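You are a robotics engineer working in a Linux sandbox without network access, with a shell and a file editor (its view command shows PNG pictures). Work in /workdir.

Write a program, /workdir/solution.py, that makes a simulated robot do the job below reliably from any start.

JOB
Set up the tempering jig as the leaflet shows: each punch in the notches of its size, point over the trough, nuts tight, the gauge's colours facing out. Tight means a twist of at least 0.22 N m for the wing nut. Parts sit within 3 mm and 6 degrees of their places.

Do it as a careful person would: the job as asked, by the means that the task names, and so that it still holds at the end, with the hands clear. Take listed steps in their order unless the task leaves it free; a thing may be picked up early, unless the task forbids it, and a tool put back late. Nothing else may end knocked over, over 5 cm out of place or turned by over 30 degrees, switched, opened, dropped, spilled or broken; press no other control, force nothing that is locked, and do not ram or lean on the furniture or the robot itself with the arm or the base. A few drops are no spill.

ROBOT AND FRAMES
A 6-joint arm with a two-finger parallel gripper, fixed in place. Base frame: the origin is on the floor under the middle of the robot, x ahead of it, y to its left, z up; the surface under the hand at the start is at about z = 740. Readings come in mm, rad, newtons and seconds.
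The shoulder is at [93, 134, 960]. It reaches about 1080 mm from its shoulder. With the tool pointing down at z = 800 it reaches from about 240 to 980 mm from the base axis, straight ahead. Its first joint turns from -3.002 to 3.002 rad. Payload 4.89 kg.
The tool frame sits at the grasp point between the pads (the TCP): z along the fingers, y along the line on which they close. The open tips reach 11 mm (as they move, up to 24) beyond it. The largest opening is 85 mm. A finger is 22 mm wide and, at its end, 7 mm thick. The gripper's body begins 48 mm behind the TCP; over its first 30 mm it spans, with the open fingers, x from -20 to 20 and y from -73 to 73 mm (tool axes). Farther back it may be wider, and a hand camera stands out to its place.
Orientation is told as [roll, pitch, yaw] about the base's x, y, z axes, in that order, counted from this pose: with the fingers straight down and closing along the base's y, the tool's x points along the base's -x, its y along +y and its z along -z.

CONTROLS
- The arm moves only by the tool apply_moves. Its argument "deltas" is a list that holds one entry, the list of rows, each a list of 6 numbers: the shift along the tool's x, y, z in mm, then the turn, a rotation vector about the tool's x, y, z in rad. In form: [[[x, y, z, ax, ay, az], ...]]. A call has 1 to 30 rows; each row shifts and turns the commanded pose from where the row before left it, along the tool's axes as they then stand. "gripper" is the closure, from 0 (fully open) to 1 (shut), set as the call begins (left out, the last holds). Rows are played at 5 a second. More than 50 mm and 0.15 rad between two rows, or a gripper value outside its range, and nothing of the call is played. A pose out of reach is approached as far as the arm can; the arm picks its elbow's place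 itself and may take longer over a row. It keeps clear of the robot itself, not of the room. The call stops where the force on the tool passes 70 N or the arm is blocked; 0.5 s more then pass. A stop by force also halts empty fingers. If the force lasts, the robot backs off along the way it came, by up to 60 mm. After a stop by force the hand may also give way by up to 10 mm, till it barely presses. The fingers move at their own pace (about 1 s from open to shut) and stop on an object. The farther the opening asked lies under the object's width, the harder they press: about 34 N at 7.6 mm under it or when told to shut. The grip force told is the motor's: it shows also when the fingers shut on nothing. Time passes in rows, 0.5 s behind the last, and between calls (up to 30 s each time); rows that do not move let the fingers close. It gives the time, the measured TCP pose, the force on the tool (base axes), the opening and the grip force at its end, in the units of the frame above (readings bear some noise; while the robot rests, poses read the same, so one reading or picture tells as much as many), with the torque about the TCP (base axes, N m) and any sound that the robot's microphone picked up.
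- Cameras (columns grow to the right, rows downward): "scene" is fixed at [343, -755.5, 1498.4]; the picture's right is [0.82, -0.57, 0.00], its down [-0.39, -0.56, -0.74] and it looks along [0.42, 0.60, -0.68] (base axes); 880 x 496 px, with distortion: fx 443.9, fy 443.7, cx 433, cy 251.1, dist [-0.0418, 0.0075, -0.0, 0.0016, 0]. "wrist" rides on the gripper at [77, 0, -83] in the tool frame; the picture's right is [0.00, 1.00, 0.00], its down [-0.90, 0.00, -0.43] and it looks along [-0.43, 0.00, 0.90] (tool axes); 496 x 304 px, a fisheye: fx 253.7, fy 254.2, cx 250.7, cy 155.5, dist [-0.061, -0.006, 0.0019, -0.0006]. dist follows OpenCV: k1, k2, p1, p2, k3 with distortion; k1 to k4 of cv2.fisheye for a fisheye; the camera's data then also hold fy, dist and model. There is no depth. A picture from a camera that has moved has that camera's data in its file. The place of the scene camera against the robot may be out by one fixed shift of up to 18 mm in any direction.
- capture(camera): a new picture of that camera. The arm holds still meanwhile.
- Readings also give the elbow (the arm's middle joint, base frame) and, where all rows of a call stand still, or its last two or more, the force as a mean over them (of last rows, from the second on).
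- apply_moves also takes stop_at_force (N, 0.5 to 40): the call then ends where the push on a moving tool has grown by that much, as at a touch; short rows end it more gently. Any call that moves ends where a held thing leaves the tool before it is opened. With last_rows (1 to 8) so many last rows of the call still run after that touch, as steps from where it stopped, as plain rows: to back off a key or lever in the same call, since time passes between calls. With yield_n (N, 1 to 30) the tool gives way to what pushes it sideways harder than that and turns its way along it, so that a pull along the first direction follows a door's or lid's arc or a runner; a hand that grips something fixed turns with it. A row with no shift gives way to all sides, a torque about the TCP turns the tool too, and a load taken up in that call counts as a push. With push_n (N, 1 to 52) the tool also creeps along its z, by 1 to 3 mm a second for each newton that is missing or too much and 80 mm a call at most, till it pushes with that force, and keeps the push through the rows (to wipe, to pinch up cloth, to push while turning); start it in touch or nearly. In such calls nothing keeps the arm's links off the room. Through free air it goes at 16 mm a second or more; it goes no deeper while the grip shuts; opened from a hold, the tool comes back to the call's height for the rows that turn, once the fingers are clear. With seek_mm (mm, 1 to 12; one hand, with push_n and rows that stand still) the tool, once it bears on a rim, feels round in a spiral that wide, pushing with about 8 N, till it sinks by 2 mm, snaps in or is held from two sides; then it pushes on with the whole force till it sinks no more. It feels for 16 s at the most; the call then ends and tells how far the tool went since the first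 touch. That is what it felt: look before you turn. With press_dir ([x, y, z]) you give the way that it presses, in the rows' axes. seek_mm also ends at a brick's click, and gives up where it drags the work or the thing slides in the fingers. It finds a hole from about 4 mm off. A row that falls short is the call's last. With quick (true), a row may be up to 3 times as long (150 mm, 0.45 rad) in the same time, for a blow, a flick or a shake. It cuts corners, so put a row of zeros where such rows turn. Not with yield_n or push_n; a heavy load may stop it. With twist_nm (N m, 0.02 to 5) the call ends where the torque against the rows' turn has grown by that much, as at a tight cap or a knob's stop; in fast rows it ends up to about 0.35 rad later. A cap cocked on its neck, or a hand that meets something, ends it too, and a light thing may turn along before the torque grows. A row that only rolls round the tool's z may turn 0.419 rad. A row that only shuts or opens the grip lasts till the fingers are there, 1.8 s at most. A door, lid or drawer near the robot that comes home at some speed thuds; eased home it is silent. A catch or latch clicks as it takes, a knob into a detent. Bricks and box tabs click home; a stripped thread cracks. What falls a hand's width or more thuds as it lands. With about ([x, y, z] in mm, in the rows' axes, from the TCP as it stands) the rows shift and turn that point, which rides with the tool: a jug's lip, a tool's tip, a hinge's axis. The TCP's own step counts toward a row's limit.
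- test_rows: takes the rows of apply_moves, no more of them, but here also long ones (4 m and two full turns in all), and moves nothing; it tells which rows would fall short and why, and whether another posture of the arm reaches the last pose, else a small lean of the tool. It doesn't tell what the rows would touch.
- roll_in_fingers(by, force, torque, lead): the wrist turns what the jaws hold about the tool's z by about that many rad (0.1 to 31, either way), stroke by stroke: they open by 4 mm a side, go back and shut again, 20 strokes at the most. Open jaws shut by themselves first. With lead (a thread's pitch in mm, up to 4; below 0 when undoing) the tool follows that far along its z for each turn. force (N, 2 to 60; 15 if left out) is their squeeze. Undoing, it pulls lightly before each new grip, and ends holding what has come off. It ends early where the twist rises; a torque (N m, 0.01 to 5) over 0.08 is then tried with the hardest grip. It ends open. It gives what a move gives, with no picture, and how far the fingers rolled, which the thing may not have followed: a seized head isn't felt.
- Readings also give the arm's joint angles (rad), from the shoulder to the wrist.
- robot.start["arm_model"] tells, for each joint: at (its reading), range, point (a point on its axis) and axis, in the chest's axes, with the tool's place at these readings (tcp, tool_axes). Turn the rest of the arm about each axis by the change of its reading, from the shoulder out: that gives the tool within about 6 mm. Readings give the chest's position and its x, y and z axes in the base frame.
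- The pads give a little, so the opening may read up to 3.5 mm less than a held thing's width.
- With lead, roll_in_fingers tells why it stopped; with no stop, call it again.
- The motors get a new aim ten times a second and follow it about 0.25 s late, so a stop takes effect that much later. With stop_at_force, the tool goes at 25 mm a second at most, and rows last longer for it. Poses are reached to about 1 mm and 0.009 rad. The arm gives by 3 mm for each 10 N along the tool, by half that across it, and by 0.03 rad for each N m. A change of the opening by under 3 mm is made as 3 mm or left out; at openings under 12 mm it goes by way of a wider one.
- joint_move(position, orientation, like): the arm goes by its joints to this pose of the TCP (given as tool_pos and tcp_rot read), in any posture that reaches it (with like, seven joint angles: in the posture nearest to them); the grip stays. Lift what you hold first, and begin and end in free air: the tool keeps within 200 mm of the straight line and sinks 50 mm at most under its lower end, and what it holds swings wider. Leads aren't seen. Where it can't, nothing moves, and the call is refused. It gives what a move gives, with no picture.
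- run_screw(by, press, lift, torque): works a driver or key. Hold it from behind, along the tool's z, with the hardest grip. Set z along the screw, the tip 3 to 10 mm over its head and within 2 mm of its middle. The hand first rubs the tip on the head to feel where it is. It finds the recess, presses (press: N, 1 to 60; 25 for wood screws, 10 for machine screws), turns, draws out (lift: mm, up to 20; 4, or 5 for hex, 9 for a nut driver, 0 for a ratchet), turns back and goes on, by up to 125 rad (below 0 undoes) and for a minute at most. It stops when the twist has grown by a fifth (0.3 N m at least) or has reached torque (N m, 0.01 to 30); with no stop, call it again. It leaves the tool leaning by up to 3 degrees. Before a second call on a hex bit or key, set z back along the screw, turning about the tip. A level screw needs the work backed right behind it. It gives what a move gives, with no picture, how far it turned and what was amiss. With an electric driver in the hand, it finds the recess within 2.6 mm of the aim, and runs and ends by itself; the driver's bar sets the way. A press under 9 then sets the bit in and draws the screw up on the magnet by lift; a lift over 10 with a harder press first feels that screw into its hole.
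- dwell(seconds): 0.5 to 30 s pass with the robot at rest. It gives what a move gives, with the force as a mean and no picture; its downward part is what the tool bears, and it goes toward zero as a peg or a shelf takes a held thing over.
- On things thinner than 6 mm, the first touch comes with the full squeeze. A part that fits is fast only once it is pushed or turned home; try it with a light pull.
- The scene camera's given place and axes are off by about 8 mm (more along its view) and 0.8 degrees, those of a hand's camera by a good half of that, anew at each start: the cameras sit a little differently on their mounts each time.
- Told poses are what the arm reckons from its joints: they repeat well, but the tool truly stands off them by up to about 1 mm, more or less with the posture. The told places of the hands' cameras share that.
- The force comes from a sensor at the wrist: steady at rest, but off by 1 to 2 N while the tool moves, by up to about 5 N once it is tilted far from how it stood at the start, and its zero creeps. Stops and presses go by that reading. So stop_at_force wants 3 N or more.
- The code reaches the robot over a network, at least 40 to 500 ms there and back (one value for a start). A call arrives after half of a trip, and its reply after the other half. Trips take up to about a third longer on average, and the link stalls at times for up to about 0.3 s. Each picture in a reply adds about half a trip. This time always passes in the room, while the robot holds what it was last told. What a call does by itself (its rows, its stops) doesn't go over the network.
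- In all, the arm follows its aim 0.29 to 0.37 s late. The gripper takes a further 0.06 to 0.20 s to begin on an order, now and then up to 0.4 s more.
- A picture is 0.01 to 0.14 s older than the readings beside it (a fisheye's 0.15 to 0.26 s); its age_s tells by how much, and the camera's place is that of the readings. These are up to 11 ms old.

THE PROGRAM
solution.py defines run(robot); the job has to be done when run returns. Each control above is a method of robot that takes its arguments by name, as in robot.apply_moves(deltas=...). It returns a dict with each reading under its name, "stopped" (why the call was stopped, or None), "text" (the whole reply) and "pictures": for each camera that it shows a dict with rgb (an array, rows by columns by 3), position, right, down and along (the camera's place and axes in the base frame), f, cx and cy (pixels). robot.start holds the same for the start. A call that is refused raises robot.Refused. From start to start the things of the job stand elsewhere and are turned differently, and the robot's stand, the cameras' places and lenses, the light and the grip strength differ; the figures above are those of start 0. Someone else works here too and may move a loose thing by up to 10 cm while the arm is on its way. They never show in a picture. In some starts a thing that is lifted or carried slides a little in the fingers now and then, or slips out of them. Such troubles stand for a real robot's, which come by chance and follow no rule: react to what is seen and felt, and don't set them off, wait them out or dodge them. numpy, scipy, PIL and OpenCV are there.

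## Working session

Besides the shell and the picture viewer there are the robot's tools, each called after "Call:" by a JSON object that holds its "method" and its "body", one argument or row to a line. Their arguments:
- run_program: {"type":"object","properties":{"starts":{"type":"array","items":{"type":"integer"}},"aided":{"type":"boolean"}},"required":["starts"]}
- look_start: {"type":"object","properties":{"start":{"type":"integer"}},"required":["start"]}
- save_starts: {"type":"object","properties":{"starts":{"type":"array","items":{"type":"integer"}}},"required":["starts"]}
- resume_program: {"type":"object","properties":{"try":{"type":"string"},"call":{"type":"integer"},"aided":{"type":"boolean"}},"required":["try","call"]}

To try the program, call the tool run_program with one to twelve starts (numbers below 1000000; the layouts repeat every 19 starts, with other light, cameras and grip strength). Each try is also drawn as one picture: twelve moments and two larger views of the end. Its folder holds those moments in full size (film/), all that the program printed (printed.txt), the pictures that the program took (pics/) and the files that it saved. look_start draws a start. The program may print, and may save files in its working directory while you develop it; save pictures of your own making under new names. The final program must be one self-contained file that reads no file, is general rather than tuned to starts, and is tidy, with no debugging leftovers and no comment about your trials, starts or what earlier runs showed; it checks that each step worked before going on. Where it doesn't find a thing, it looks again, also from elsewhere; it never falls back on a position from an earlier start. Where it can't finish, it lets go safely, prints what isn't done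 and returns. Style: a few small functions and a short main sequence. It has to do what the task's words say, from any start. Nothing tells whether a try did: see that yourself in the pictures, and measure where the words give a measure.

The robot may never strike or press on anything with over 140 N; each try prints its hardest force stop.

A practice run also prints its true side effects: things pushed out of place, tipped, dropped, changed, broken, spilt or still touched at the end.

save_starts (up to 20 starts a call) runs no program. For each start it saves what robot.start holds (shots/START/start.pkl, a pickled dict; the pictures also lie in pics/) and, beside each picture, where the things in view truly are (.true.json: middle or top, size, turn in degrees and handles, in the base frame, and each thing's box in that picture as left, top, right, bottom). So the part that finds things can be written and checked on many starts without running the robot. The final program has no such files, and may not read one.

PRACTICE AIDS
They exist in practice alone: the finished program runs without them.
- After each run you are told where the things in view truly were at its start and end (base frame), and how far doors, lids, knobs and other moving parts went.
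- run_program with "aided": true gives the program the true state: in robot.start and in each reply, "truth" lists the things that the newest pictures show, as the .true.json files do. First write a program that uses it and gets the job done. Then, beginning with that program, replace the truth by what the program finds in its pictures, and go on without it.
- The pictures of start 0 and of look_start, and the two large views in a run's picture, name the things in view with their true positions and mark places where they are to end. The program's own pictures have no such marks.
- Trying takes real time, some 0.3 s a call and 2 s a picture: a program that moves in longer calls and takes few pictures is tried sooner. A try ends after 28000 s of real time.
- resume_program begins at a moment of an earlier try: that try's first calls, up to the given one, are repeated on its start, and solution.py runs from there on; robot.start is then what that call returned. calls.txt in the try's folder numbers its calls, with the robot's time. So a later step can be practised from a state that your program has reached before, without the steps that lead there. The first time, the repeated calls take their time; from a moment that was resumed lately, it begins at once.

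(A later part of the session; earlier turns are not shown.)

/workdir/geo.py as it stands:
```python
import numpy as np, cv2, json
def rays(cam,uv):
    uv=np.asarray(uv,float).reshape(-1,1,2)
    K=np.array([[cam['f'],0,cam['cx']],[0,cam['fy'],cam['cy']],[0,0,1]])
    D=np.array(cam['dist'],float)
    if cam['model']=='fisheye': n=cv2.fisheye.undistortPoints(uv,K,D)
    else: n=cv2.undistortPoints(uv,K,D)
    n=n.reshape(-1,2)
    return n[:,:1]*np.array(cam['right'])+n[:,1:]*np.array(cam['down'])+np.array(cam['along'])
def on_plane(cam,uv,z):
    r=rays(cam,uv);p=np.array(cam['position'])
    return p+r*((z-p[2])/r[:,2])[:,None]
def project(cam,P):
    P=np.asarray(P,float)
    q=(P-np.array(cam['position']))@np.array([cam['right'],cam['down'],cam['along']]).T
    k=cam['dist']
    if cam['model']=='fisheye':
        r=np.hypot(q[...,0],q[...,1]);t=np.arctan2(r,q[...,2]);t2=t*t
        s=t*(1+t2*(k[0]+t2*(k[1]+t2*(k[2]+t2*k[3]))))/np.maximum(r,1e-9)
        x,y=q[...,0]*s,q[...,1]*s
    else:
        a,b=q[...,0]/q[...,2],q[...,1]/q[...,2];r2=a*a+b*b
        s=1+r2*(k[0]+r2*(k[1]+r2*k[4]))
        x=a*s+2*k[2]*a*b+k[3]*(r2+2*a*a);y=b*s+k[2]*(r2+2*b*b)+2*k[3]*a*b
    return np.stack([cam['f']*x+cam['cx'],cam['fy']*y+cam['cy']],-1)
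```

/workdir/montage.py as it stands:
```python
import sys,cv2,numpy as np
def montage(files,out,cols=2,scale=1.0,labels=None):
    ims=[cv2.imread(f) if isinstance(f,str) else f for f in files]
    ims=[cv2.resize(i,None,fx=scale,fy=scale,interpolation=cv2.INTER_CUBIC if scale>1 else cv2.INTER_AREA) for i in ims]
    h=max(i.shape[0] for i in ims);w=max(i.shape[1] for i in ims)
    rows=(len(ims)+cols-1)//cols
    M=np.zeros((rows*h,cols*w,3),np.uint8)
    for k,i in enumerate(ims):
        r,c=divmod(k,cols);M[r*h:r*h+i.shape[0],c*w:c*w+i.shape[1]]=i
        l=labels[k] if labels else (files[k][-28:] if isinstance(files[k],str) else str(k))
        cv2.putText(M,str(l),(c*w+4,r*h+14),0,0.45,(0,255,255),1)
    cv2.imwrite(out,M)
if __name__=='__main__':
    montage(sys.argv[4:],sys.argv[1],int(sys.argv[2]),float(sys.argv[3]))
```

Call:
{"method": "run_program", "body": {
  "starts": [0],
  "aided": true
}}

```text
start 0: the program ran to its end; ended at 251 s after 118 calls; force stops 0; side effects: none; picture: runs/004_start0/film.png
truly, at the start (base frame, mm): tempering jig base middle [695.0, -55.0, 784.0], turned -90.0 degrees; firebrick strip middle [718.0, 150.0, 748.0], turned 1.0 degrees; copper comb middle [719.0, 191.0, 749.0], turned -1.0 degrees; steel comb middle [710.0, 250.0, 757.0], turned 0.0 degrees; quench trough middle [840.0, -45.0, 748.0], turned -90.0 degrees; small hardened punch middle [816.0, -335.0, 748.0], turned -82.0 degrees; medium hardened punch middle [378.0, -166.0, 749.0], turned 22.0 degrees; large hardened punch middle [739.0, -291.0, 751.0], turned -98.0 degrees; large hardened punch middle [639.0, -309.0, 751.0], turned -86.0 degrees; medium hardened punch middle [955.0, -322.0, 749.0], turned 3.0 degrees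; small hardened punch middle [688.0, -284.0, 748.0], turned -90.0 degrees; clamp bar middle [602.0, 325.0, 751.0], turned 179.0 degrees; spacer sleeve middle [985.0, -434.0, 762.0], turned 98.0 degrees; brass collar middle [541.0, -333.0, 744.0], turned 109.0 degrees; spacer sleeve middle [627.0, -430.0, 762.0], turned 41.0 degrees; brass collar middle [514.0, -197.0, 744.0], turned 161.0 degrees
truly, at the end (base frame, mm): tempering jig base middle [695.0, -55.0, 784.0], turned -90.0 degrees; firebrick strip middle [718.0, 150.0, 748.0], turned 1.0 degrees; copper comb middle [719.0, 191.0, 749.0], turned -1.0 degrees; steel comb middle [710.0, 250.0, 757.0], turned 0.0 degrees; quench trough middle [840.0, -45.0, 748.0], turned -90.0 degrees; small hardened punch middle [816.0, -335.0, 748.0], turned -82.0 degrees; medium hardened punch middle [378.0, -166.0, 749.0], turned 22.0 degrees; large hardened punch middle [739.0, -291.0, 751.0], turned -98.0 degrees; large hardened punch middle [639.0, -309.0, 751.0], turned -86.0 degrees; medium hardened punch middle [955.0, -322.0, 749.0], turned 3.0 degrees; small hardened punch middle [688.0, -284.0, 748.0], turned -90.0 degrees; clamp bar middle [602.0, 325.0, 751.0], turned 179.0 degrees; spacer sleeve middle [985.0, -434.0, 762.0], turned 98.0 degrees; brass collar middle [541.0, -333.0, 744.0], turned 109.0 degrees; spacer sleeve middle [627.0, -430.0, 762.0], turned 41.0 degrees; brass collar middle [514.0, -197.0, 744.0], turned 161.0 degrees
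hardened punch', 'large hardened punch', 'large hardened punch', 'medium hardened punch', 'small hardened punch', 'clamp bar', 'spacer sleeve', 'brass collar', 'spacer sleeve', 'brass collar']
go [818.1 -45.  874.7] err [ -96.3 -249.3   72.2] [    6.     5. -1241.] None 196.4
go [834.1 -66.1 874.7] err [-127.4 -249.9   72.2] [    2.     2. -1235.] None 200.3
go [834.1 -23.9 874.7] err [ -87.7 -278.6   72.3] [    5.     4. -1238.] None 206.1
trough ['tempering jig base', 'firebrick strip', 'copper comb', 'steel comb', 'quench trough', 'small hardened punch', 'medium hardened punch', 'large hardened punch', 'large hardened punch', 'medium hardened punch', 'small hardened punch', 'clamp bar', 'spacer sleeve', 'brass collar', 'spacer sleeve', 'brass collar']
go [697.4 200.  865.7] err [ 216.7 -299.7   74.2] [    6.    -0. -1239.] None 213.6
go [710.3 183.  865.7] err [ 192.  -300.4   74.2] [    4.     0. -1241.] None 217.5
go [710.3 217.  865.7] err [ 223.1 -324.    73.8] [ 8.000e+00 -1.000e+00 -1.237e+03] None 223.3
combs ['tempering jig base', 'firebrick strip', 'copper comb', 'steel comb', 'quench trough', 'small hardened punch', 'medium hardened punch', 'large hardened punch', 'large hardened punch', 'medium hardened punch', 'small hardened punch', 'clamp bar', 'spacer sleeve', 'brass collar', 'spacer sleeve', 'brass collar']
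go [575.8 325.  883.7] err [ 379.2 -408.6   52.5] [ 1.600e+01  1.000e+00 -2.471e+03] None 228.4
go [595.  299.8 883.7] err [ 329.2 -374.9   52. ] [   18.     6. -2473.] None 232.4
go [595.  350.2 883.7] err [ 355.2 -461.4   52.6] [   22.     6. -2037.] None 237.4
bar ['tempering jig base', 'firebrick strip', 'copper comb', 'steel comb', 'quench trough', 'small hardened punch', 'medium hardened punch', 'large hardened punch', 'large hardened punch', 'medium hardened punch', 'small hardened punch', 'clamp bar', 'spacer sleeve', 'brass collar', 'spacer sleeve', 'brass collar']
go [765.2 430.  901.8] err [ 179.  -605.    45.5] [   44.     7. -2949.] None 242.2
go [790.7 396.5 901.8] err [ 121.8 -543.1   45.4] [   47.     8. -2947.] None 246.2
go [790.7 463.5 901.8] err [ 130.7 -656.4   44.8] [   32.    -5. -2136.] None 250.6
board ['tempering jig base', 'firebrick strip', 'copper comb', 'steel comb', 'quench trough', 'small hardened punch', 'medium hardened punch', 'large hardened punch', 'large hardened punch', 'medium hardened punch', 'small hardened punch', 'clamp bar', 'spacer sleeve', 'brass collar', 'spacer sleeve', 'brass collar']
```

```bash
cd /workdir; grep ^go runs/004_start0/printed.txt | head -50; ls runs/004_start0
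```

```text
go [643.  -55.  937.9] err [-0.2 -0.4  0.2] [-1. -2. -0.] None 2.0
go [ 676.2 -103.5  937.9] err [-0.2 -0.6 -0. ] [-1.  4. -1.] None 5.7
go [676.2  -6.5 937.9] err [-0.1 -0.8 -0. ] [-5.  0.  3.] None 11.3
go [733.3 -90.1 937.9] err [-10.6  13.3   0.3] [  4.   0. 506.] None 16.2
go [733.3 -90.1 937.9] err [-11.4  12.6   0.1] [ 2.000e+00 -5.000e+00  2.908e+03] None 17.9
go [733.3 -19.9 937.9] err [-11.9 -58.4   0.3] [  12.    1. -984.] None 19.2
go [733.3 -19.9 937.9] err [-11.6 -58.4   0.1] [  13.    4. -986.] None 24.7
go [635.3  70.  853.6] err [107.4 -15.9   0.5] [  13.    4. -986.] None 26.9
go [639.2  65.4 853.6] err [101.5 -17.5   0.6] [   4.    1. -983.] None 30.8
go [639.2  74.6 853.6] err [109.1 -21.9   0.8] [   9.   -3. -980.] None 36.7
go [730.3  70.  853.6] err [ 64.9 -95.9   0. ] [   3.    4. -984.] None 40.6
go [734.2  65.4 853.6] err [ 59.2 -96.9   0.6] [   4.   -0. -983.] None 44.6
go [734.2  74.6 853.6] err [  67.2 -100.5    0.5] [  11.   -4. -984.] None 50.6
go [ 635.3 -180.   853.6] err [-100.6   94.6   -0.6] [  11.    0. -979.] None 54.6
go [ 639.2 -184.6  853.6] err [-106.3   93.8   -0.3] [   6.   -1. -985.] None 58.6
go [ 639.2 -175.4  853.6] err [-99.2  89.3  -0.6] [   9.   -5. -982.] None 64.6
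go [ 730.3 -180.   853.6] err [-143.5   15.7   -0.7] [   6.   -3. -984.] None 68.6
go [ 734.2 -184.6  853.6] err [-149.1   14.9   -1.1] [   4.    2. -983.] None 72.6
go [ 734.2 -175.4  853.6] err [-141.    10.3   -0.7] [   8.    1. -984.] None 78.5
go [ 734.2 -175.4  950. ] err [-141.2    9.2   -0.9] [   3.    2. -981.] None 84.5
go [524. -24. 816.] err [ 78.4 117.6   0.2] [   5.    1. -981.] None 90.7
go [519.6 -18.2 816. ] err [ 85.3 118.4   1.1] [   6.    3. -984.] None 94.7
go [519.6 -29.8 816. ] err [ 75.9 123.6   0.9] [   3.    5. -981.] None 100.5
go [ 526.5 -197.   797.4] err [-66.4 192.6   0.2] [   8.    0. -979.] None 108.5
go [ 517.3 -185.   797.4] err [-5.220e+01  1.949e+02 -1.000e-01] [   6.    2. -981.] None 112.6
go [ 517.3 -209.   797.4] err [-7.240e+01  2.057e+02 -2.000e-01] [   9.   -2. -979.] None 118.3
go [ 390.5 -166.   802.4] err [ 19.2 291.9   0.6] [   8.    3. -983.] None 126.8
go [ 381.3 -154.   802.4] err [ 34.1 294.4   0.5] [   4.    4. -981.] None 130.8
go [ 381.3 -178.   802.4] err [ 13.5 305.3   0.8] [   9.   -4. -978.] None 136.6
go [ 491.3 -441.   843.6] err [-251.7  327.3   71.9] [   7.    2. -981.] None 144.0
go [ 494.7 -445.5  843.6] err [-257.3  327.6   72.2] [    4.     6. -1237.] None 147.4
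go [ 494.7 -436.5  843.6] err [-248.8  321.7   72.3] [    9.    -2. -1241.] None 153.2
go [ 633.8 -455.   825. ] err [-360.6  202.2   71.9] [    9.     3. -1241.] None 161.1
go [ 632.5 -453.3  825. ] err [-357.7  202.7   71.8] [    5.     2. -1237.] None 165.0
go [ 632.5 -456.7  825. ] err [-361.2  204.8   71.7] [    9.    -3. -1241.] None 170.9
go [ 698.2 -300.   811.5] err [-257.1   37.2   72.4] [   10.    -3. -1237.] None 178.9
go [ 692.2 -292.1  811.5] err [-245.2   37.3   72.1] [    7.     3. -1242.] None 182.9
go [ 692.2 -307.9  811.5] err [-260.1   47.5   71.7] [   10.     6. -1239.] None 188.6
go [818.1 -45.  874.7] err [ -96.3 -249.3   72.2] [    6.     5. -1241.] None 196.4
go [834.1 -66.1 874.7] err [-127.4 -249.9   72.2] [    2.     2. -1235.] None 200.3
go [834.1 -23.9 874.7] err [ -87.7 -278.6   72.3] [    5.     4. -1238.] None 206.1
go [697.4 200.  865.7] err [ 216.7 -299.7   74.2] [    6.    -0. -1239.] None 213.6
go [710.3 183.  865.7] err [ 192.  -300.4   74.2] [    4.     0. -1241.] None 217.5
go [710.3 217.  865.7] err [ 223.1 -324.    73.8] [ 8.000e+00 -1.000e+00 -1.237e+03] None 223.3
go [575.8 325.  883.7] err [ 379.2 -408.6   52.5] [ 1.600e+01  1.000e+00 -2.471e+03] None 228.4
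go [595.  299.8 883.7] err [ 329.2 -374.9   52. ] [   18.     6. -2473.] None 232.4
go [595.  350.2 883.7] err [ 355.2 -461.4   52.6] [   22.     6. -2037.] None 237.4
go [765.2 430.  901.8] err [ 179.  -605.    45.5] [   44.     7. -2949.] None 242.2
go [790.7 396.5 901.8] err [ 121.8 -543.1   45.4] [   47.     8. -2947.] None 246.2
go [790.7 463.5 901.8] err [ 130.7 -656.4   44.8] [   32.    -5. -2136.] None 250.6
calls.txt
film
film.png
log.pkl
pics
printed.txt
solution.py
```

```bash
cd /workdir; cat > devlib.py <<'E'
import numpy as np, time, pickle
from scipy.spatial.transform import Rotation as Rot
np.set_printoptions(suppress=True,linewidth=160)
R0=np.diag([-1.,1,-1])
def rot(rpy): return Rot.from_euler('xyz',rpy).as_matrix()@R0
def rpy(R): return Rot.from_matrix(R@R0).as_euler('xyz')
LOG=[]
class A:
    def __init__(s,robot):
        s.r=robot; s.take(robot.start); s.cp,s.ca=s.p.copy(),np.array(robot.start['tcp_rot'],float)
    def take(s,o):
        s.o=o; s.p=np.array(o['tool_pos'],float); s.R=rot(o['tcp_rot']); return o
    def go(s,p=None,ang=None,still=2,step=45,quiet=False,strict=True,**k):
        p=s.cp if p is None else np.array(p,float); ang=s.ca if ang is None else np.array(ang,float)
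        n=int(max(1,np.ceil(np.linalg.norm(p-s.cp)/step),np.ceil(np.linalg.norm(ang-s.ca)/0.14)))
        rows=[];Rc=rot(s.ca)
        for i in range(n):
            Rn=rot(s.ca+(ang-s.ca)*(i+1)/n)
            rows.append([*(Rc.T@(p-s.cp)/n),*Rot.from_matrix(Rc.T@Rn).as_rotvec()]); Rc=Rn
        rows=[[float(x) for x in r] for r in rows]+[[0.]*6]*still
        while rows:
            o=s.take(s.r.apply_moves(deltas=[rows[:30]],**k)); rows=rows[30:]
            if o['stopped']: break
        s.cp,s.ca=p,ang
        e=Rot.from_matrix(s.R@Rc.T).as_rotvec()
        if not quiet: print('go',p.round(1),ang.round(2),'err',(s.p-p).round(1),(e*1000).round(0),o['stopped'],o['time_s'])
        if o['stopped'] or np.linalg.norm(s.p-p)>5 or np.linalg.norm(e)>0.05:
            print(o['text'])
            if strict: save(); raise RuntimeError('off')
            s.cp=s.p.copy()
        return o
    def snap(s,tag='',cam='wrist'):
        o=s.r.capture(camera=cam)
        LOG.append(dict(tag=tag,pic=o['pictures'][cam],truth=o.get('truth'),read={k:v for k,v in s.o.items() if k not in('pictures','truth')},cp=s.cp,ca=s.ca))
        return o
    def view(s,target,yaw,dist=180,pitch=0,tag=''):
        R=rot([0,pitch,yaw])
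        c=np.array(target,float)-R@np.array([-0.43,0,0.903])*dist
        s.go(c-R@np.array([77,0,-83]),[0,pitch,yaw])
        return s.snap(tag)
def save(): pickle.dump(LOG,open('log.pkl','wb'))
E
cat devlib.py > solution.py; cat >> solution.py <<'E'
def run(robot):
    a=A(robot)
    def up(z=950): a.go([*a.cp[:2],z],quiet=True)
    for yaw in (0,1.2,2.4,-1.2,-2.4): 
        a.view([695,-55,750],yaw,300,tag='jig')
    for y in (70,-180):
        for x in (640,735):
            for yaw in (0,1.4,-1.4):
                a.view([x,y,765],yaw,195,tag='jigz')
    for tag,t,d in [('gauge',(518,-24,750),165),('collar',(514,-197,745),150),('punch',(378,-166,750),150),('thermo',(496,-441,755),190),('nut',(632,-455,750),175),('punches',(690,-300,750),160),('trough',(840,-45,750),230),
                    ('combs',(715,200,750),220),('bar',(602,325,750),240),('board',(800,430,750),260)]:
        up()
        a.go([t[0],t[1],950],[0,0,0],quiet=True)
        for yaw in ((0,1.3,-1.3) if tag not in('nut','trough') else (0,-0.8) if tag=='nut' else (0,0.5,-0.5)):
            o=a.view(t,yaw,d,tag=tag)
    save()
E
```

```text
(no output)
```

Call:
{"method": "run_program", "body": {
  "starts": [0]
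}}

```text
start 0: the program ran to its end; ended at 244 s after 112 calls; force stops 0; side effects: none; picture: runs/005_start0/film.png
truly, at the start (base frame, mm): tempering jig base middle [695.0, -55.0, 784.0], turned -90.0 degrees; firebrick strip middle [718.0, 150.0, 748.0], turned 1.0 degrees; copper comb middle [719.0, 191.0, 749.0], turned -1.0 degrees; steel comb middle [710.0, 250.0, 757.0], turned 0.0 degrees; quench trough middle [840.0, -45.0, 748.0], turned -90.0 degrees; small hardened punch middle [816.0, -335.0, 748.0], turned -82.0 degrees; medium hardened punch middle [378.0, -166.0, 749.0], turned 22.0 degrees; large hardened punch middle [739.0, -291.0, 751.0], turned -98.0 degrees; large hardened punch middle [639.0, -309.0, 751.0], turned -86.0 degrees; medium hardened punch middle [955.0, -322.0, 749.0], turned 3.0 degrees; small hardened punch middle [688.0, -284.0, 748.0], turned -90.0 degrees; clamp bar middle [602.0, 325.0, 751.0], turned 179.0 degrees; spacer sleeve middle [985.0, -434.0, 762.0], turned 98.0 degrees; brass collar middle [541.0, -333.0, 744.0], turned 109.0 degrees; spacer sleeve middle [627.0, -430.0, 762.0], turned 41.0 degrees; brass collar middle [514.0, -197.0, 744.0], turned 161.0 degrees
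truly, at the end (base frame, mm): tempering jig base middle [695.0, -55.0, 784.0], turned -90.0 degrees; firebrick strip middle [718.0, 150.0, 748.0], turned 1.0 degrees; copper comb middle [719.0, 191.0, 749.0], turned -1.0 degrees; steel comb middle [710.0, 250.0, 757.0], turned 0.0 degrees; quench trough middle [840.0, -45.0, 748.0], turned -90.0 degrees; small hardened punch middle [816.0, -335.0, 748.0], turned -82.0 degrees; medium hardened punch middle [378.0, -166.0, 749.0], turned 22.0 degrees; large hardened punch middle [739.0, -291.0, 751.0], turned -98.0 degrees; large hardened punch middle [639.0, -309.0, 751.0], turned -86.0 degrees; medium hardened punch middle [955.0, -322.0, 749.0], turned 3.0 degrees; small hardened punch middle [688.0, -284.0, 748.0], turned -90.0 degrees; clamp bar middle [602.0, 325.0, 751.0], turned 179.0 degrees; spacer sleeve middle [985.0, -434.0, 762.0], turned 98.0 degrees; brass collar middle [541.0, -333.0, 744.0], turned 109.0 degrees; spacer sleeve middle [627.0, -430.0, 762.0], turned 41.0 degrees; brass collar middle [514.0, -197.0, 744.0], turned 161.0 degrees
 None 72.0
go [ 733.8 -173.2  858.1] [ 0.   0.  -1.4] err [0.2 0.  1.1] [ 0. -2.  2.] None 78.0
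go [524. -24. 816.] [0. 0. 0.] err [-0.   0.2  0.6] [0. 0. 2.] None 86.2
go [519.6 -18.2 816. ] [0.  0.  1.3] err [-0.1 -0.2  0.4] [-4.  2.  2.] None 90.1
go [519.6 -29.8 816. ] [ 0.   0.  -1.3] err [0.1 0.3 0.5] [ 1. -3.  1.] None 95.9
go [ 526.5 -197.   797.4] [0. 0. 0.] err [0.2 0.1 0.5] [-0.  2.  2.] None 104.0
go [ 517.3 -185.   797.4] [0.  0.  1.3] err [ 0.7 -0.3  0.8] [-4.  3. -2.] None 107.9
go [ 517.3 -209.   797.4] [ 0.   0.  -1.3] err [0.5 0.3 1.3] [-1. -4.  3.] None 113.7
go [ 390.5 -166.   802.4] [0. 0. 0.] err [ 0.3 -0.1  0.9] [ 0. -4.  0.] None 122.0
go [ 381.3 -154.   802.4] [0.  0.  1.3] err [-0.5 -0.1  0.8] [1. 2. 0.] None 126.1
go [ 381.3 -178.   802.4] [ 0.   0.  -1.3] err [ 0.3 -0.3  0.8] [-3. -1.  3.] None 131.8
go [ 491.3 -441.   843.6] [0. 0. 0.] err [0.9 0.  1. ] [-0.  2.  7.] None 140.2
go [ 494.7 -445.5  843.6] [0.  0.  1.3] err [ 0.7 -0.3  0.6] [-2.  6. -1.] None 144.2
go [ 494.7 -436.5  843.6] [ 0.   0.  -1.3] err [0.9 0.4 1.3] [-2. -1.  1.] None 149.9
go [ 633.8 -455.   825. ] [0. 0. 0.] err [1.  0.6 1.5] [-1.  2.  4.] None 157.9
go [ 633.2 -456.3  825. ] [ 0.   0.  -0.8] err [0.8 1.  1.5] [-1.  1.  4.] None 161.1
go [ 698.2 -300.   811.5] [0. 0. 0.] err [-0.1  1.1  0.7] [ 0. -2.  3.] None 168.4
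go [ 692.2 -292.1  811.5] [0.  0.  1.3] err [0.5 1.3 0.6] [1. 2. 4.] None 172.4
go [ 692.2 -307.9  811.5] [ 0.   0.  -1.3] err [0.  0.9 0.9] [-2. -3.  7.] None 178.1
go [818.1 -45.  874.7] [0. 0. 0.] err [-1.2  2.3  0.6] [-5. -0.  3.] None 186.1
go [820.8 -55.5 874.7] [0.  0.  0.5] err [-0.7  1.6  0.5] [-5. -1.  2.] None 188.9
go [820.8 -34.5 874.7] [ 0.   0.  -0.5] err [-1.   1.5  0.5] [ 2. -5.  4.] None 192.5
go [697.4 200.  865.7] [0. 0. 0.] err [-2.2  1.4 -0.1] [-5. -0.  3.] None 199.1
go [710.3 183.  865.7] [0.  0.  1.3] err [-2.3  1.2  0.2] [-5.  1.  5.] None 203.1
go [710.3 217.  865.7] [ 0.   0.  -1.3] err [-2.3  0.4 -0.1] [-1.  3.  1.] None 208.8
go [575.8 325.  883.7] [0. 0. 0.] err [-3.   0.5  0.3] [-0.  4.  5.] None 216.3
go [595.  299.8 883.7] [0.  0.  1.3] err [-3.   0.7 -0. ] [-3.  2.  4.] None 220.2
go [595.  350.2 883.7] [ 0.   0.  -1.3] err [-2.7  0.8 -0.6] [ 1.  2. 10.] None 225.9
go [765.2 430.  901.8] [0. 0. 0.] err [-3.4  1.5  0.1] [-4.  4.  4.] None 233.4
go [790.7 396.5 901.8] [0.  0.  1.3] err [-3.4  1.8 -0.2] [-5.  2.  7.] None 237.4
go [790.7 463.5 901.8] [ 0.   0.  -1.3] err [-3.5  1.1  0.1] [2. 1. 7.] None 243.2
```

```bash
cd /workdir; cat > show.py <<'E'
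import pickle,sys,cv2,numpy as np
from montage import montage
def load(run): return pickle.load(open(f'runs/{run}/log.pkl','rb'))
def bgr(p,g=1.0):
    im=cv2.cvtColor(p['rgb'],cv2.COLOR_RGB2BGR)
    return np.clip(255*(im/255.)**(1/g),0,255).astype(np.uint8)
if __name__=='__main__':
    L=load(sys.argv[1]); idx=eval(sys.argv[2]); 
    montage([bgr(L[i]['pic'],1.4) for i in idx],sys.argv[3] if len(sys.argv)>3 else 'tmp/a.png',int(sys.argv[4]) if len(sys.argv)>4 else 2,float(sys.argv[5]) if len(sys.argv)>5 else 1.9,labels=[f"{i} {L[i]['tag']}" for i in idx])
E
python3 show.py 005_start0 "[0,1,3,4]" tmp/a.png;python3 show.py 005_start0 "[5,6,8,9,10,14]" tmp/b.png; python3 show.py 005_start0 "[17,18,20,23,26,27]" tmp/c.png
```

```text
(no output)
```

View /workdir/tmp/a.png

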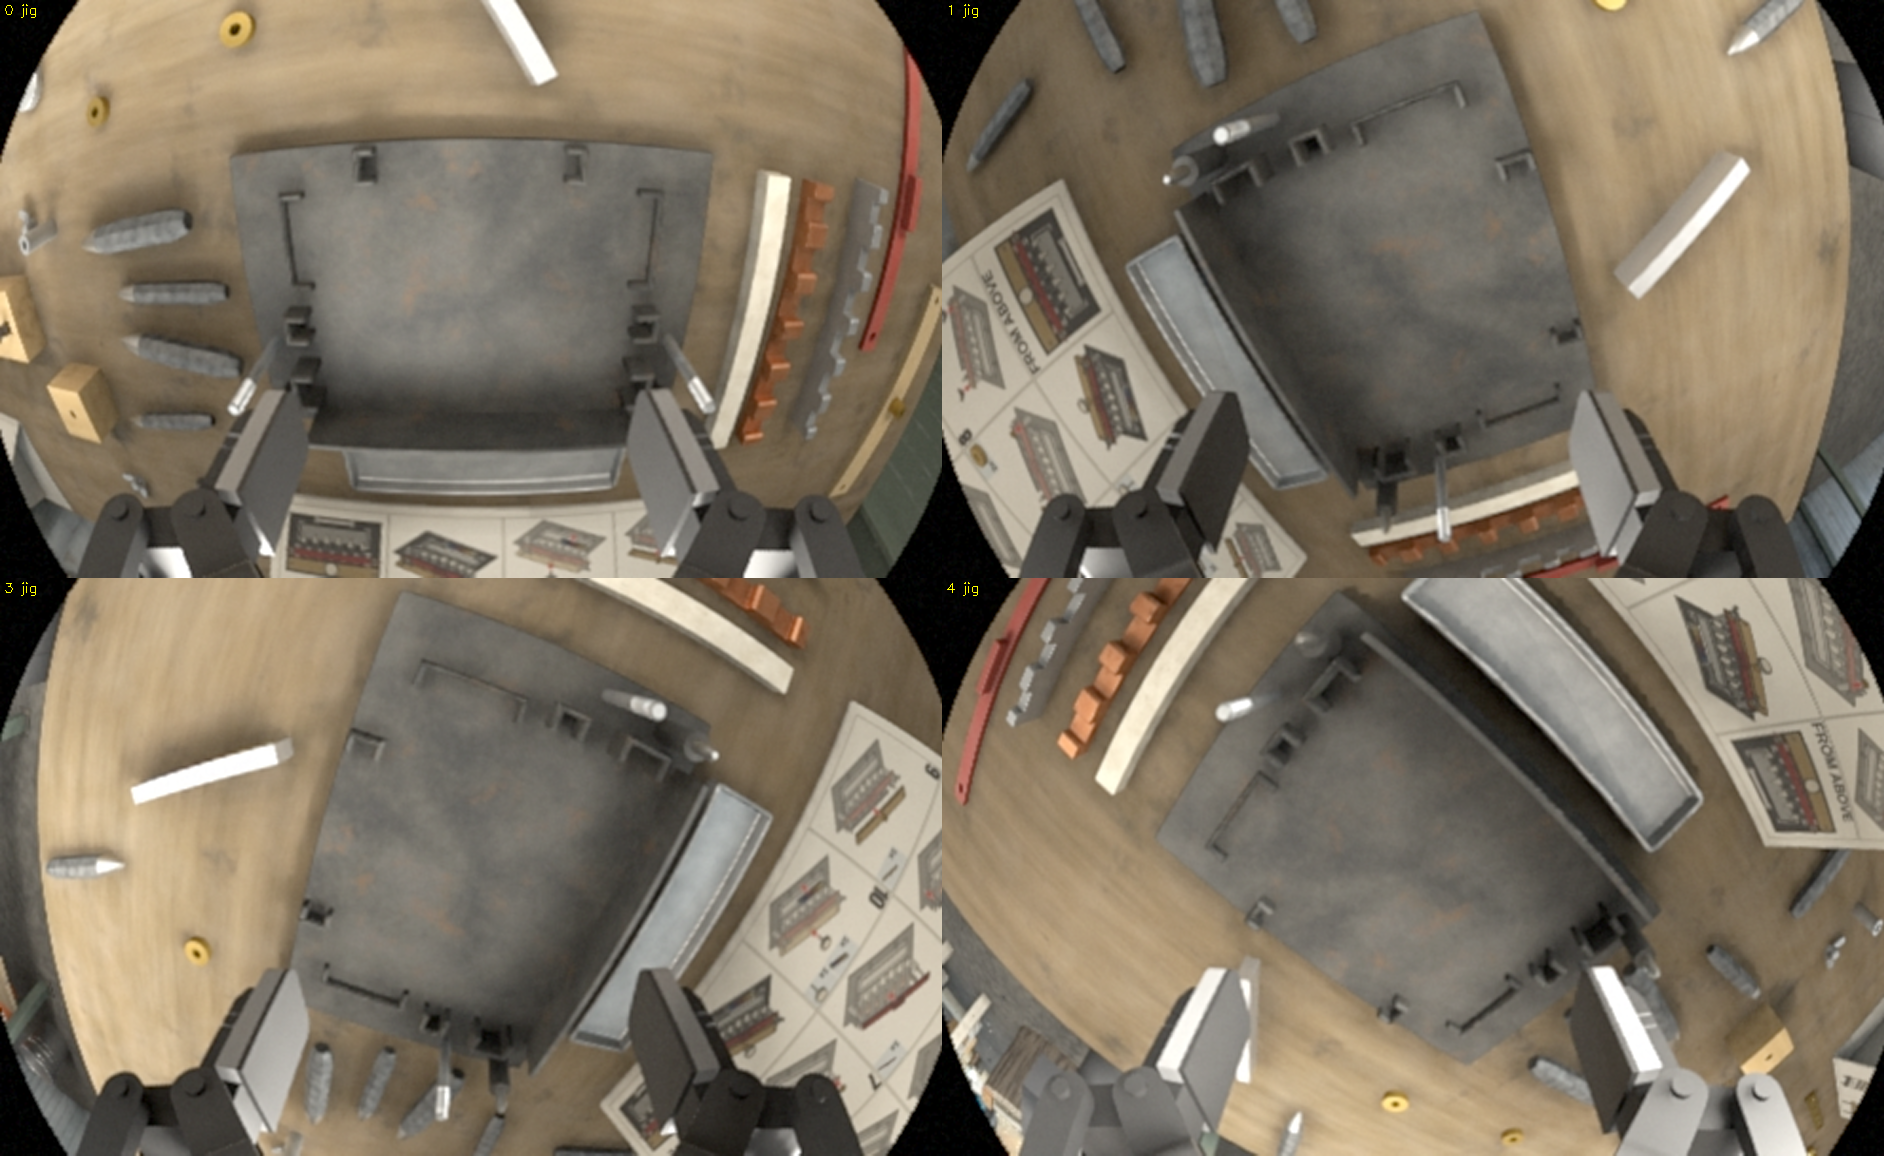

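View /workdir/tmp/b.png

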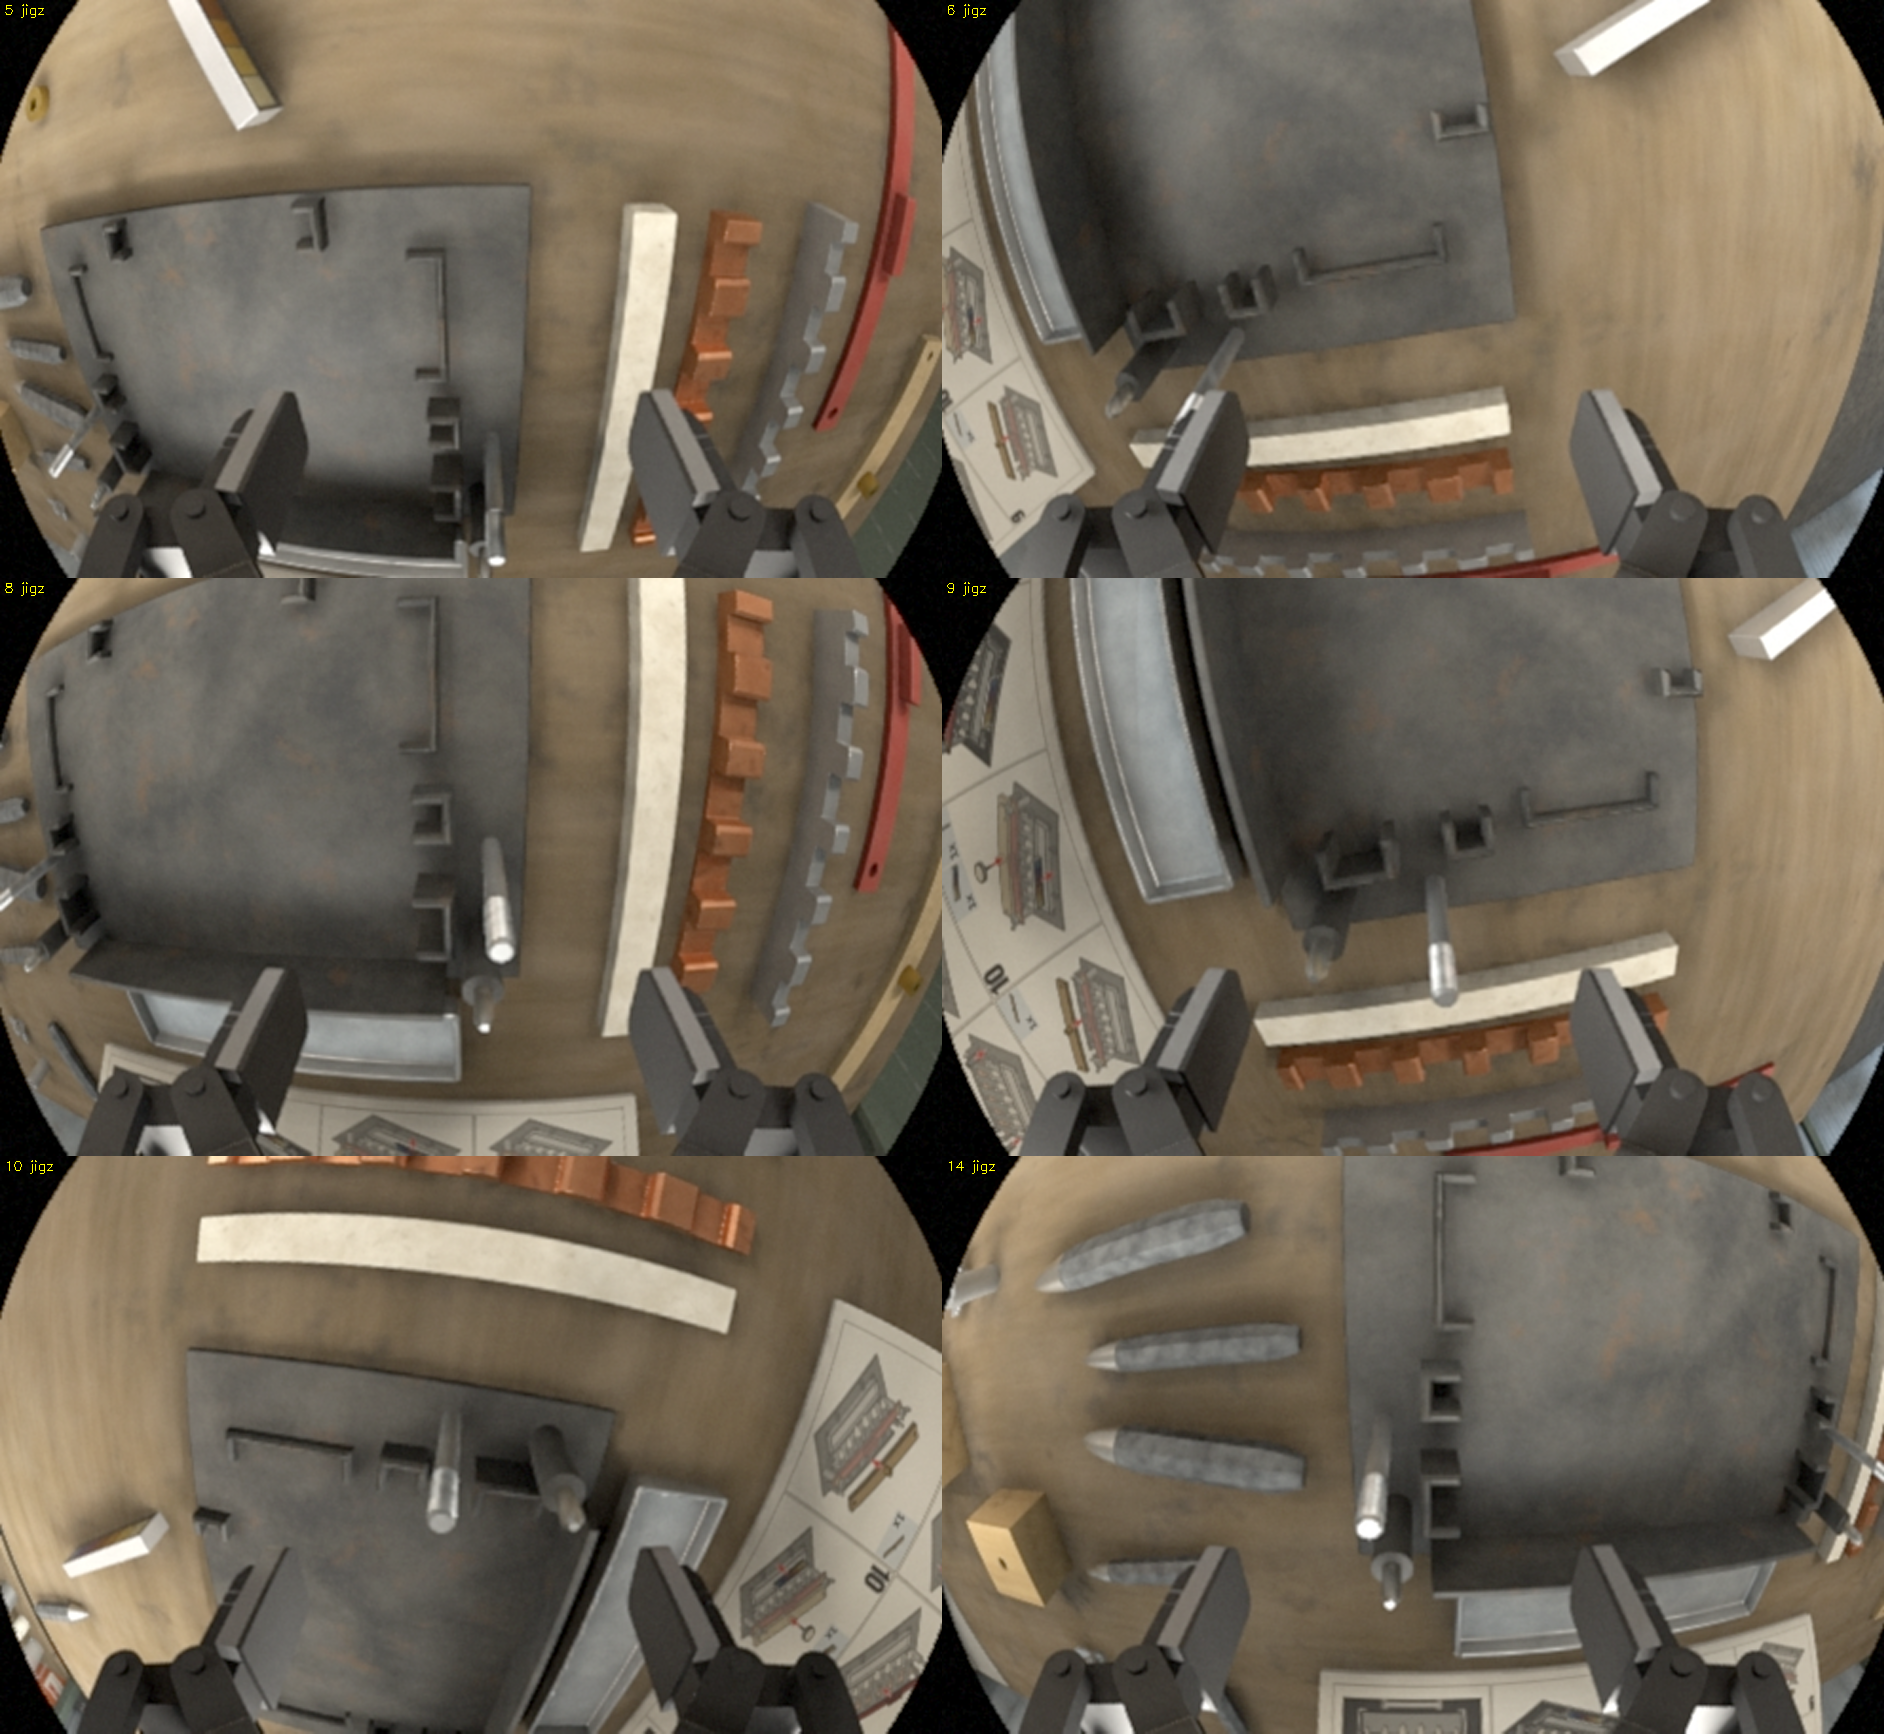

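View /workdir/tmp/c.png

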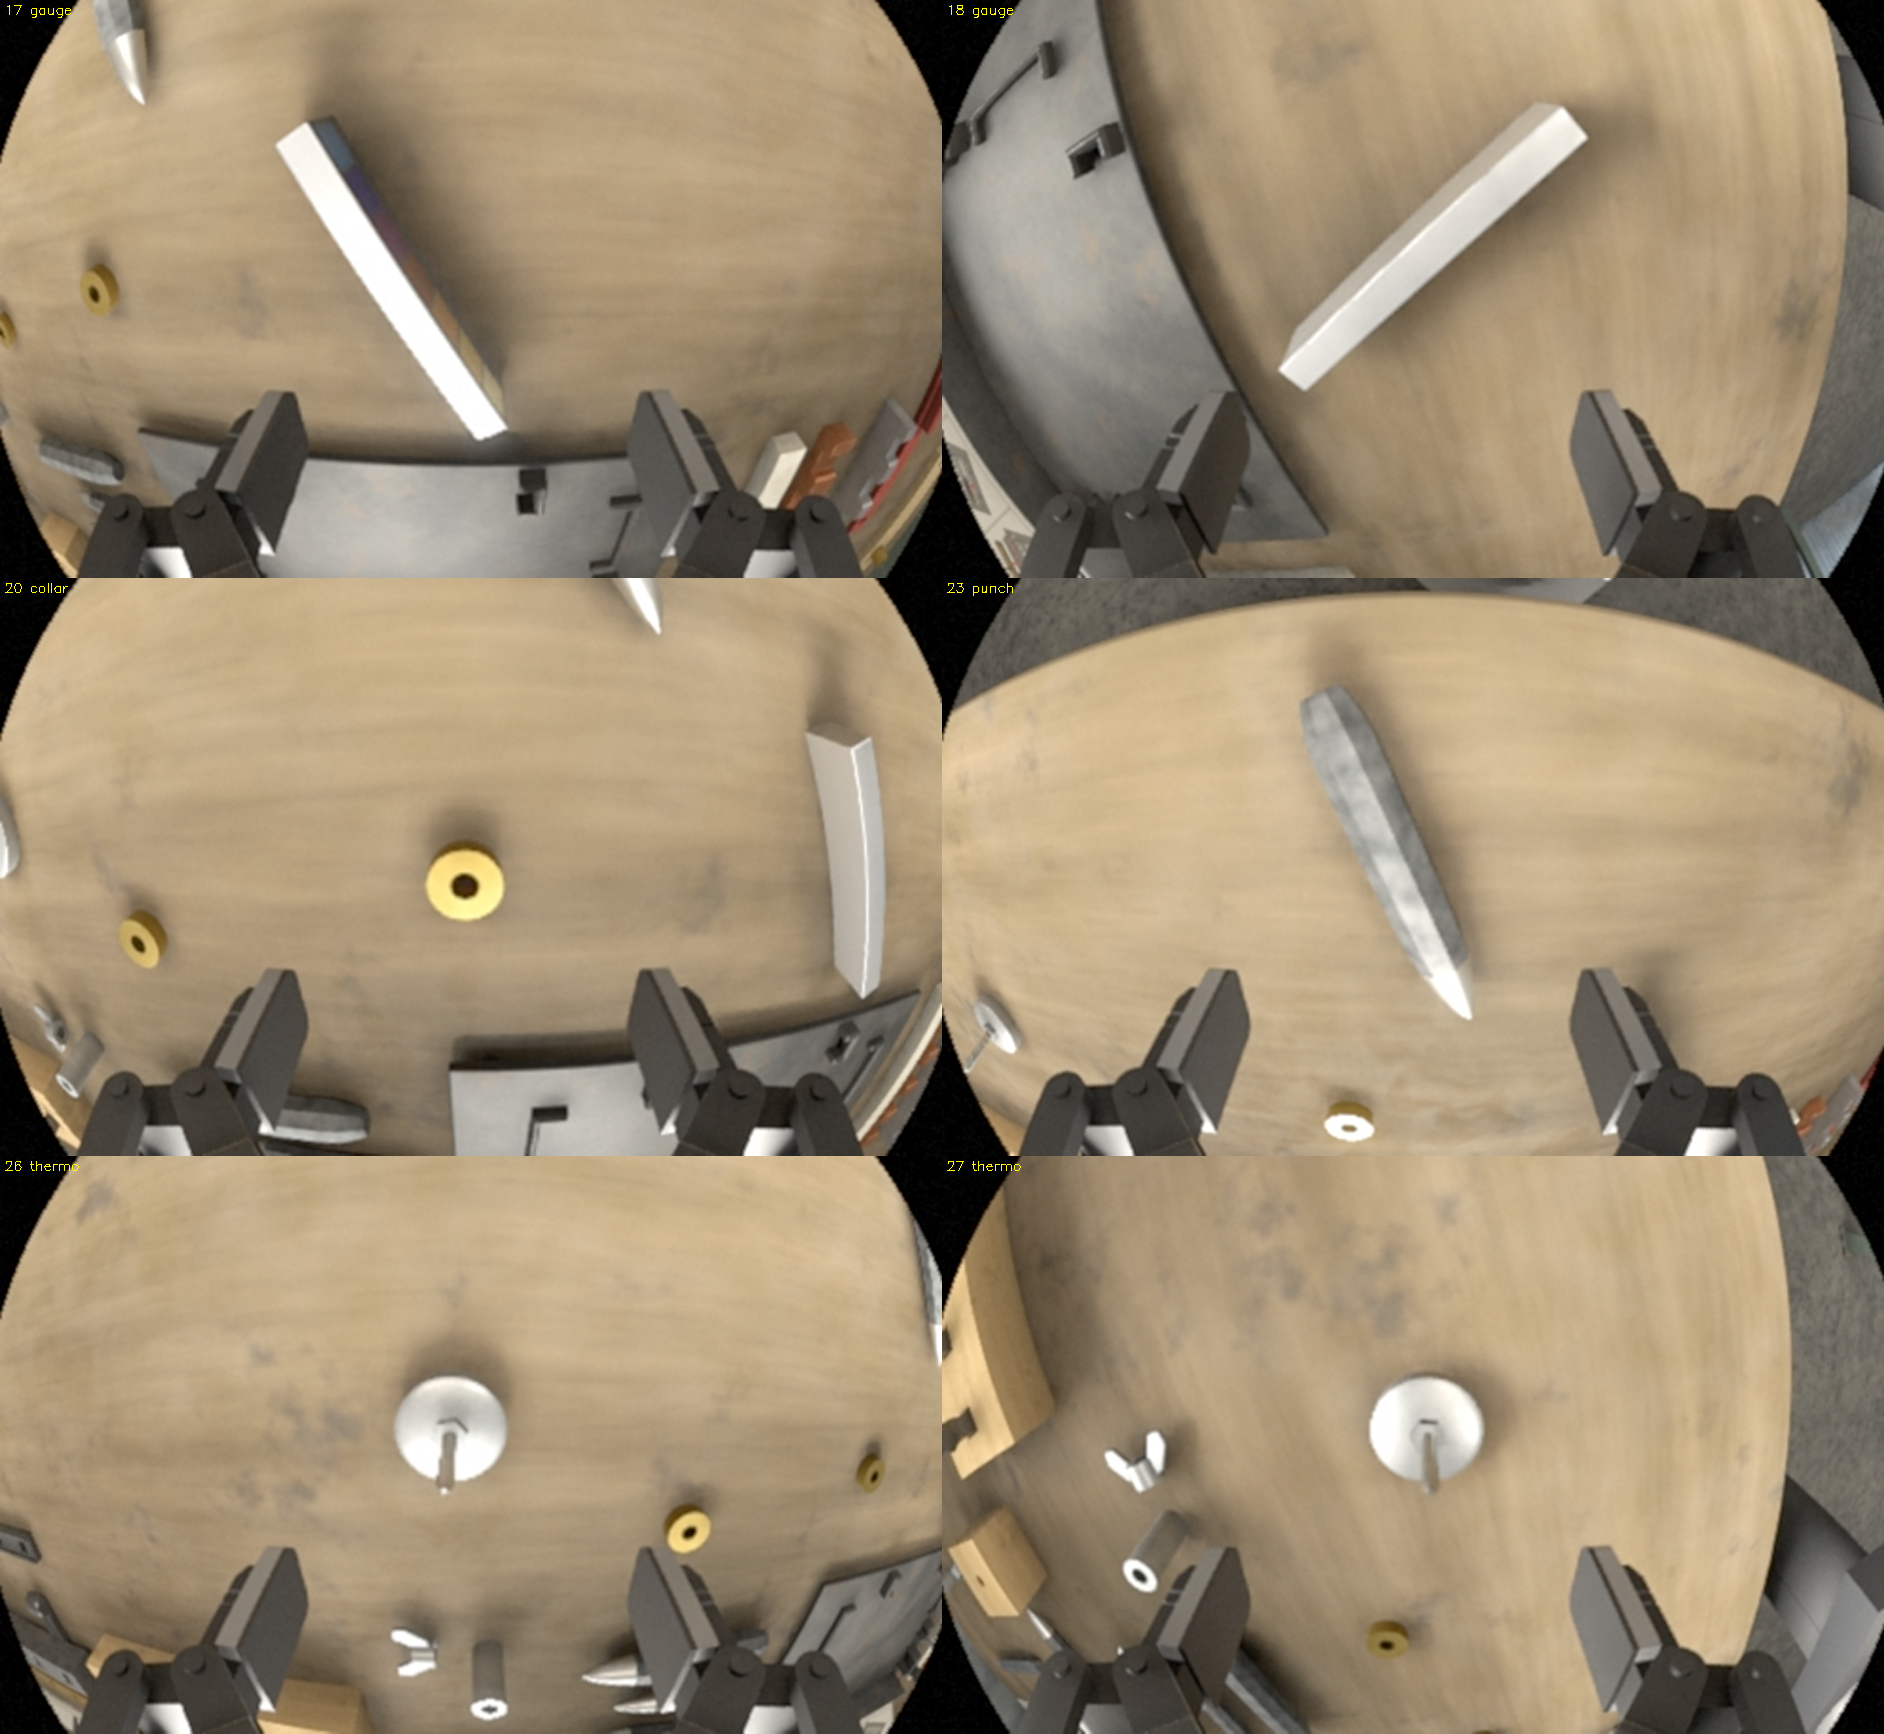

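```bash
cd /workdir; python3 show.py 005_start0 "[29,30,32,34,38,41,43,44]" tmp/a.png 2 1.7; python3 - <<'E'
import cv2,json,numpy as np
from montage import montage
from geo import *
ims=[]
for s in range(19):
    c=json.load(open(f'shots/{s}/pics/000_scene.json'));im=cv2.imread(f'shots/{s}/pics/000_scene.png')
    d=json.load(open(f'shots/{s}/pics/000_scene.true.json'));b=d['things'][0]['centre']
    X,Y=np.meshgrid(np.arange(b[0]+400,b[0]-420,-2.),np.arange(b[1]-60,b[1]-660,-2.),indexing='ij')
    m=project(c,np.stack([X,Y,X*0+745],-1)).astype(np.float32)
    o=cv2.remap(im,m[...,0],m[...,1],cv2.INTER_CUBIC)
    ims.append(np.clip(255*(o/255.)**0.75,0,255).astype(np.uint8))
montage(ims,'tmp/b.png',7,0.95)
E
```

```text
(no output)
```

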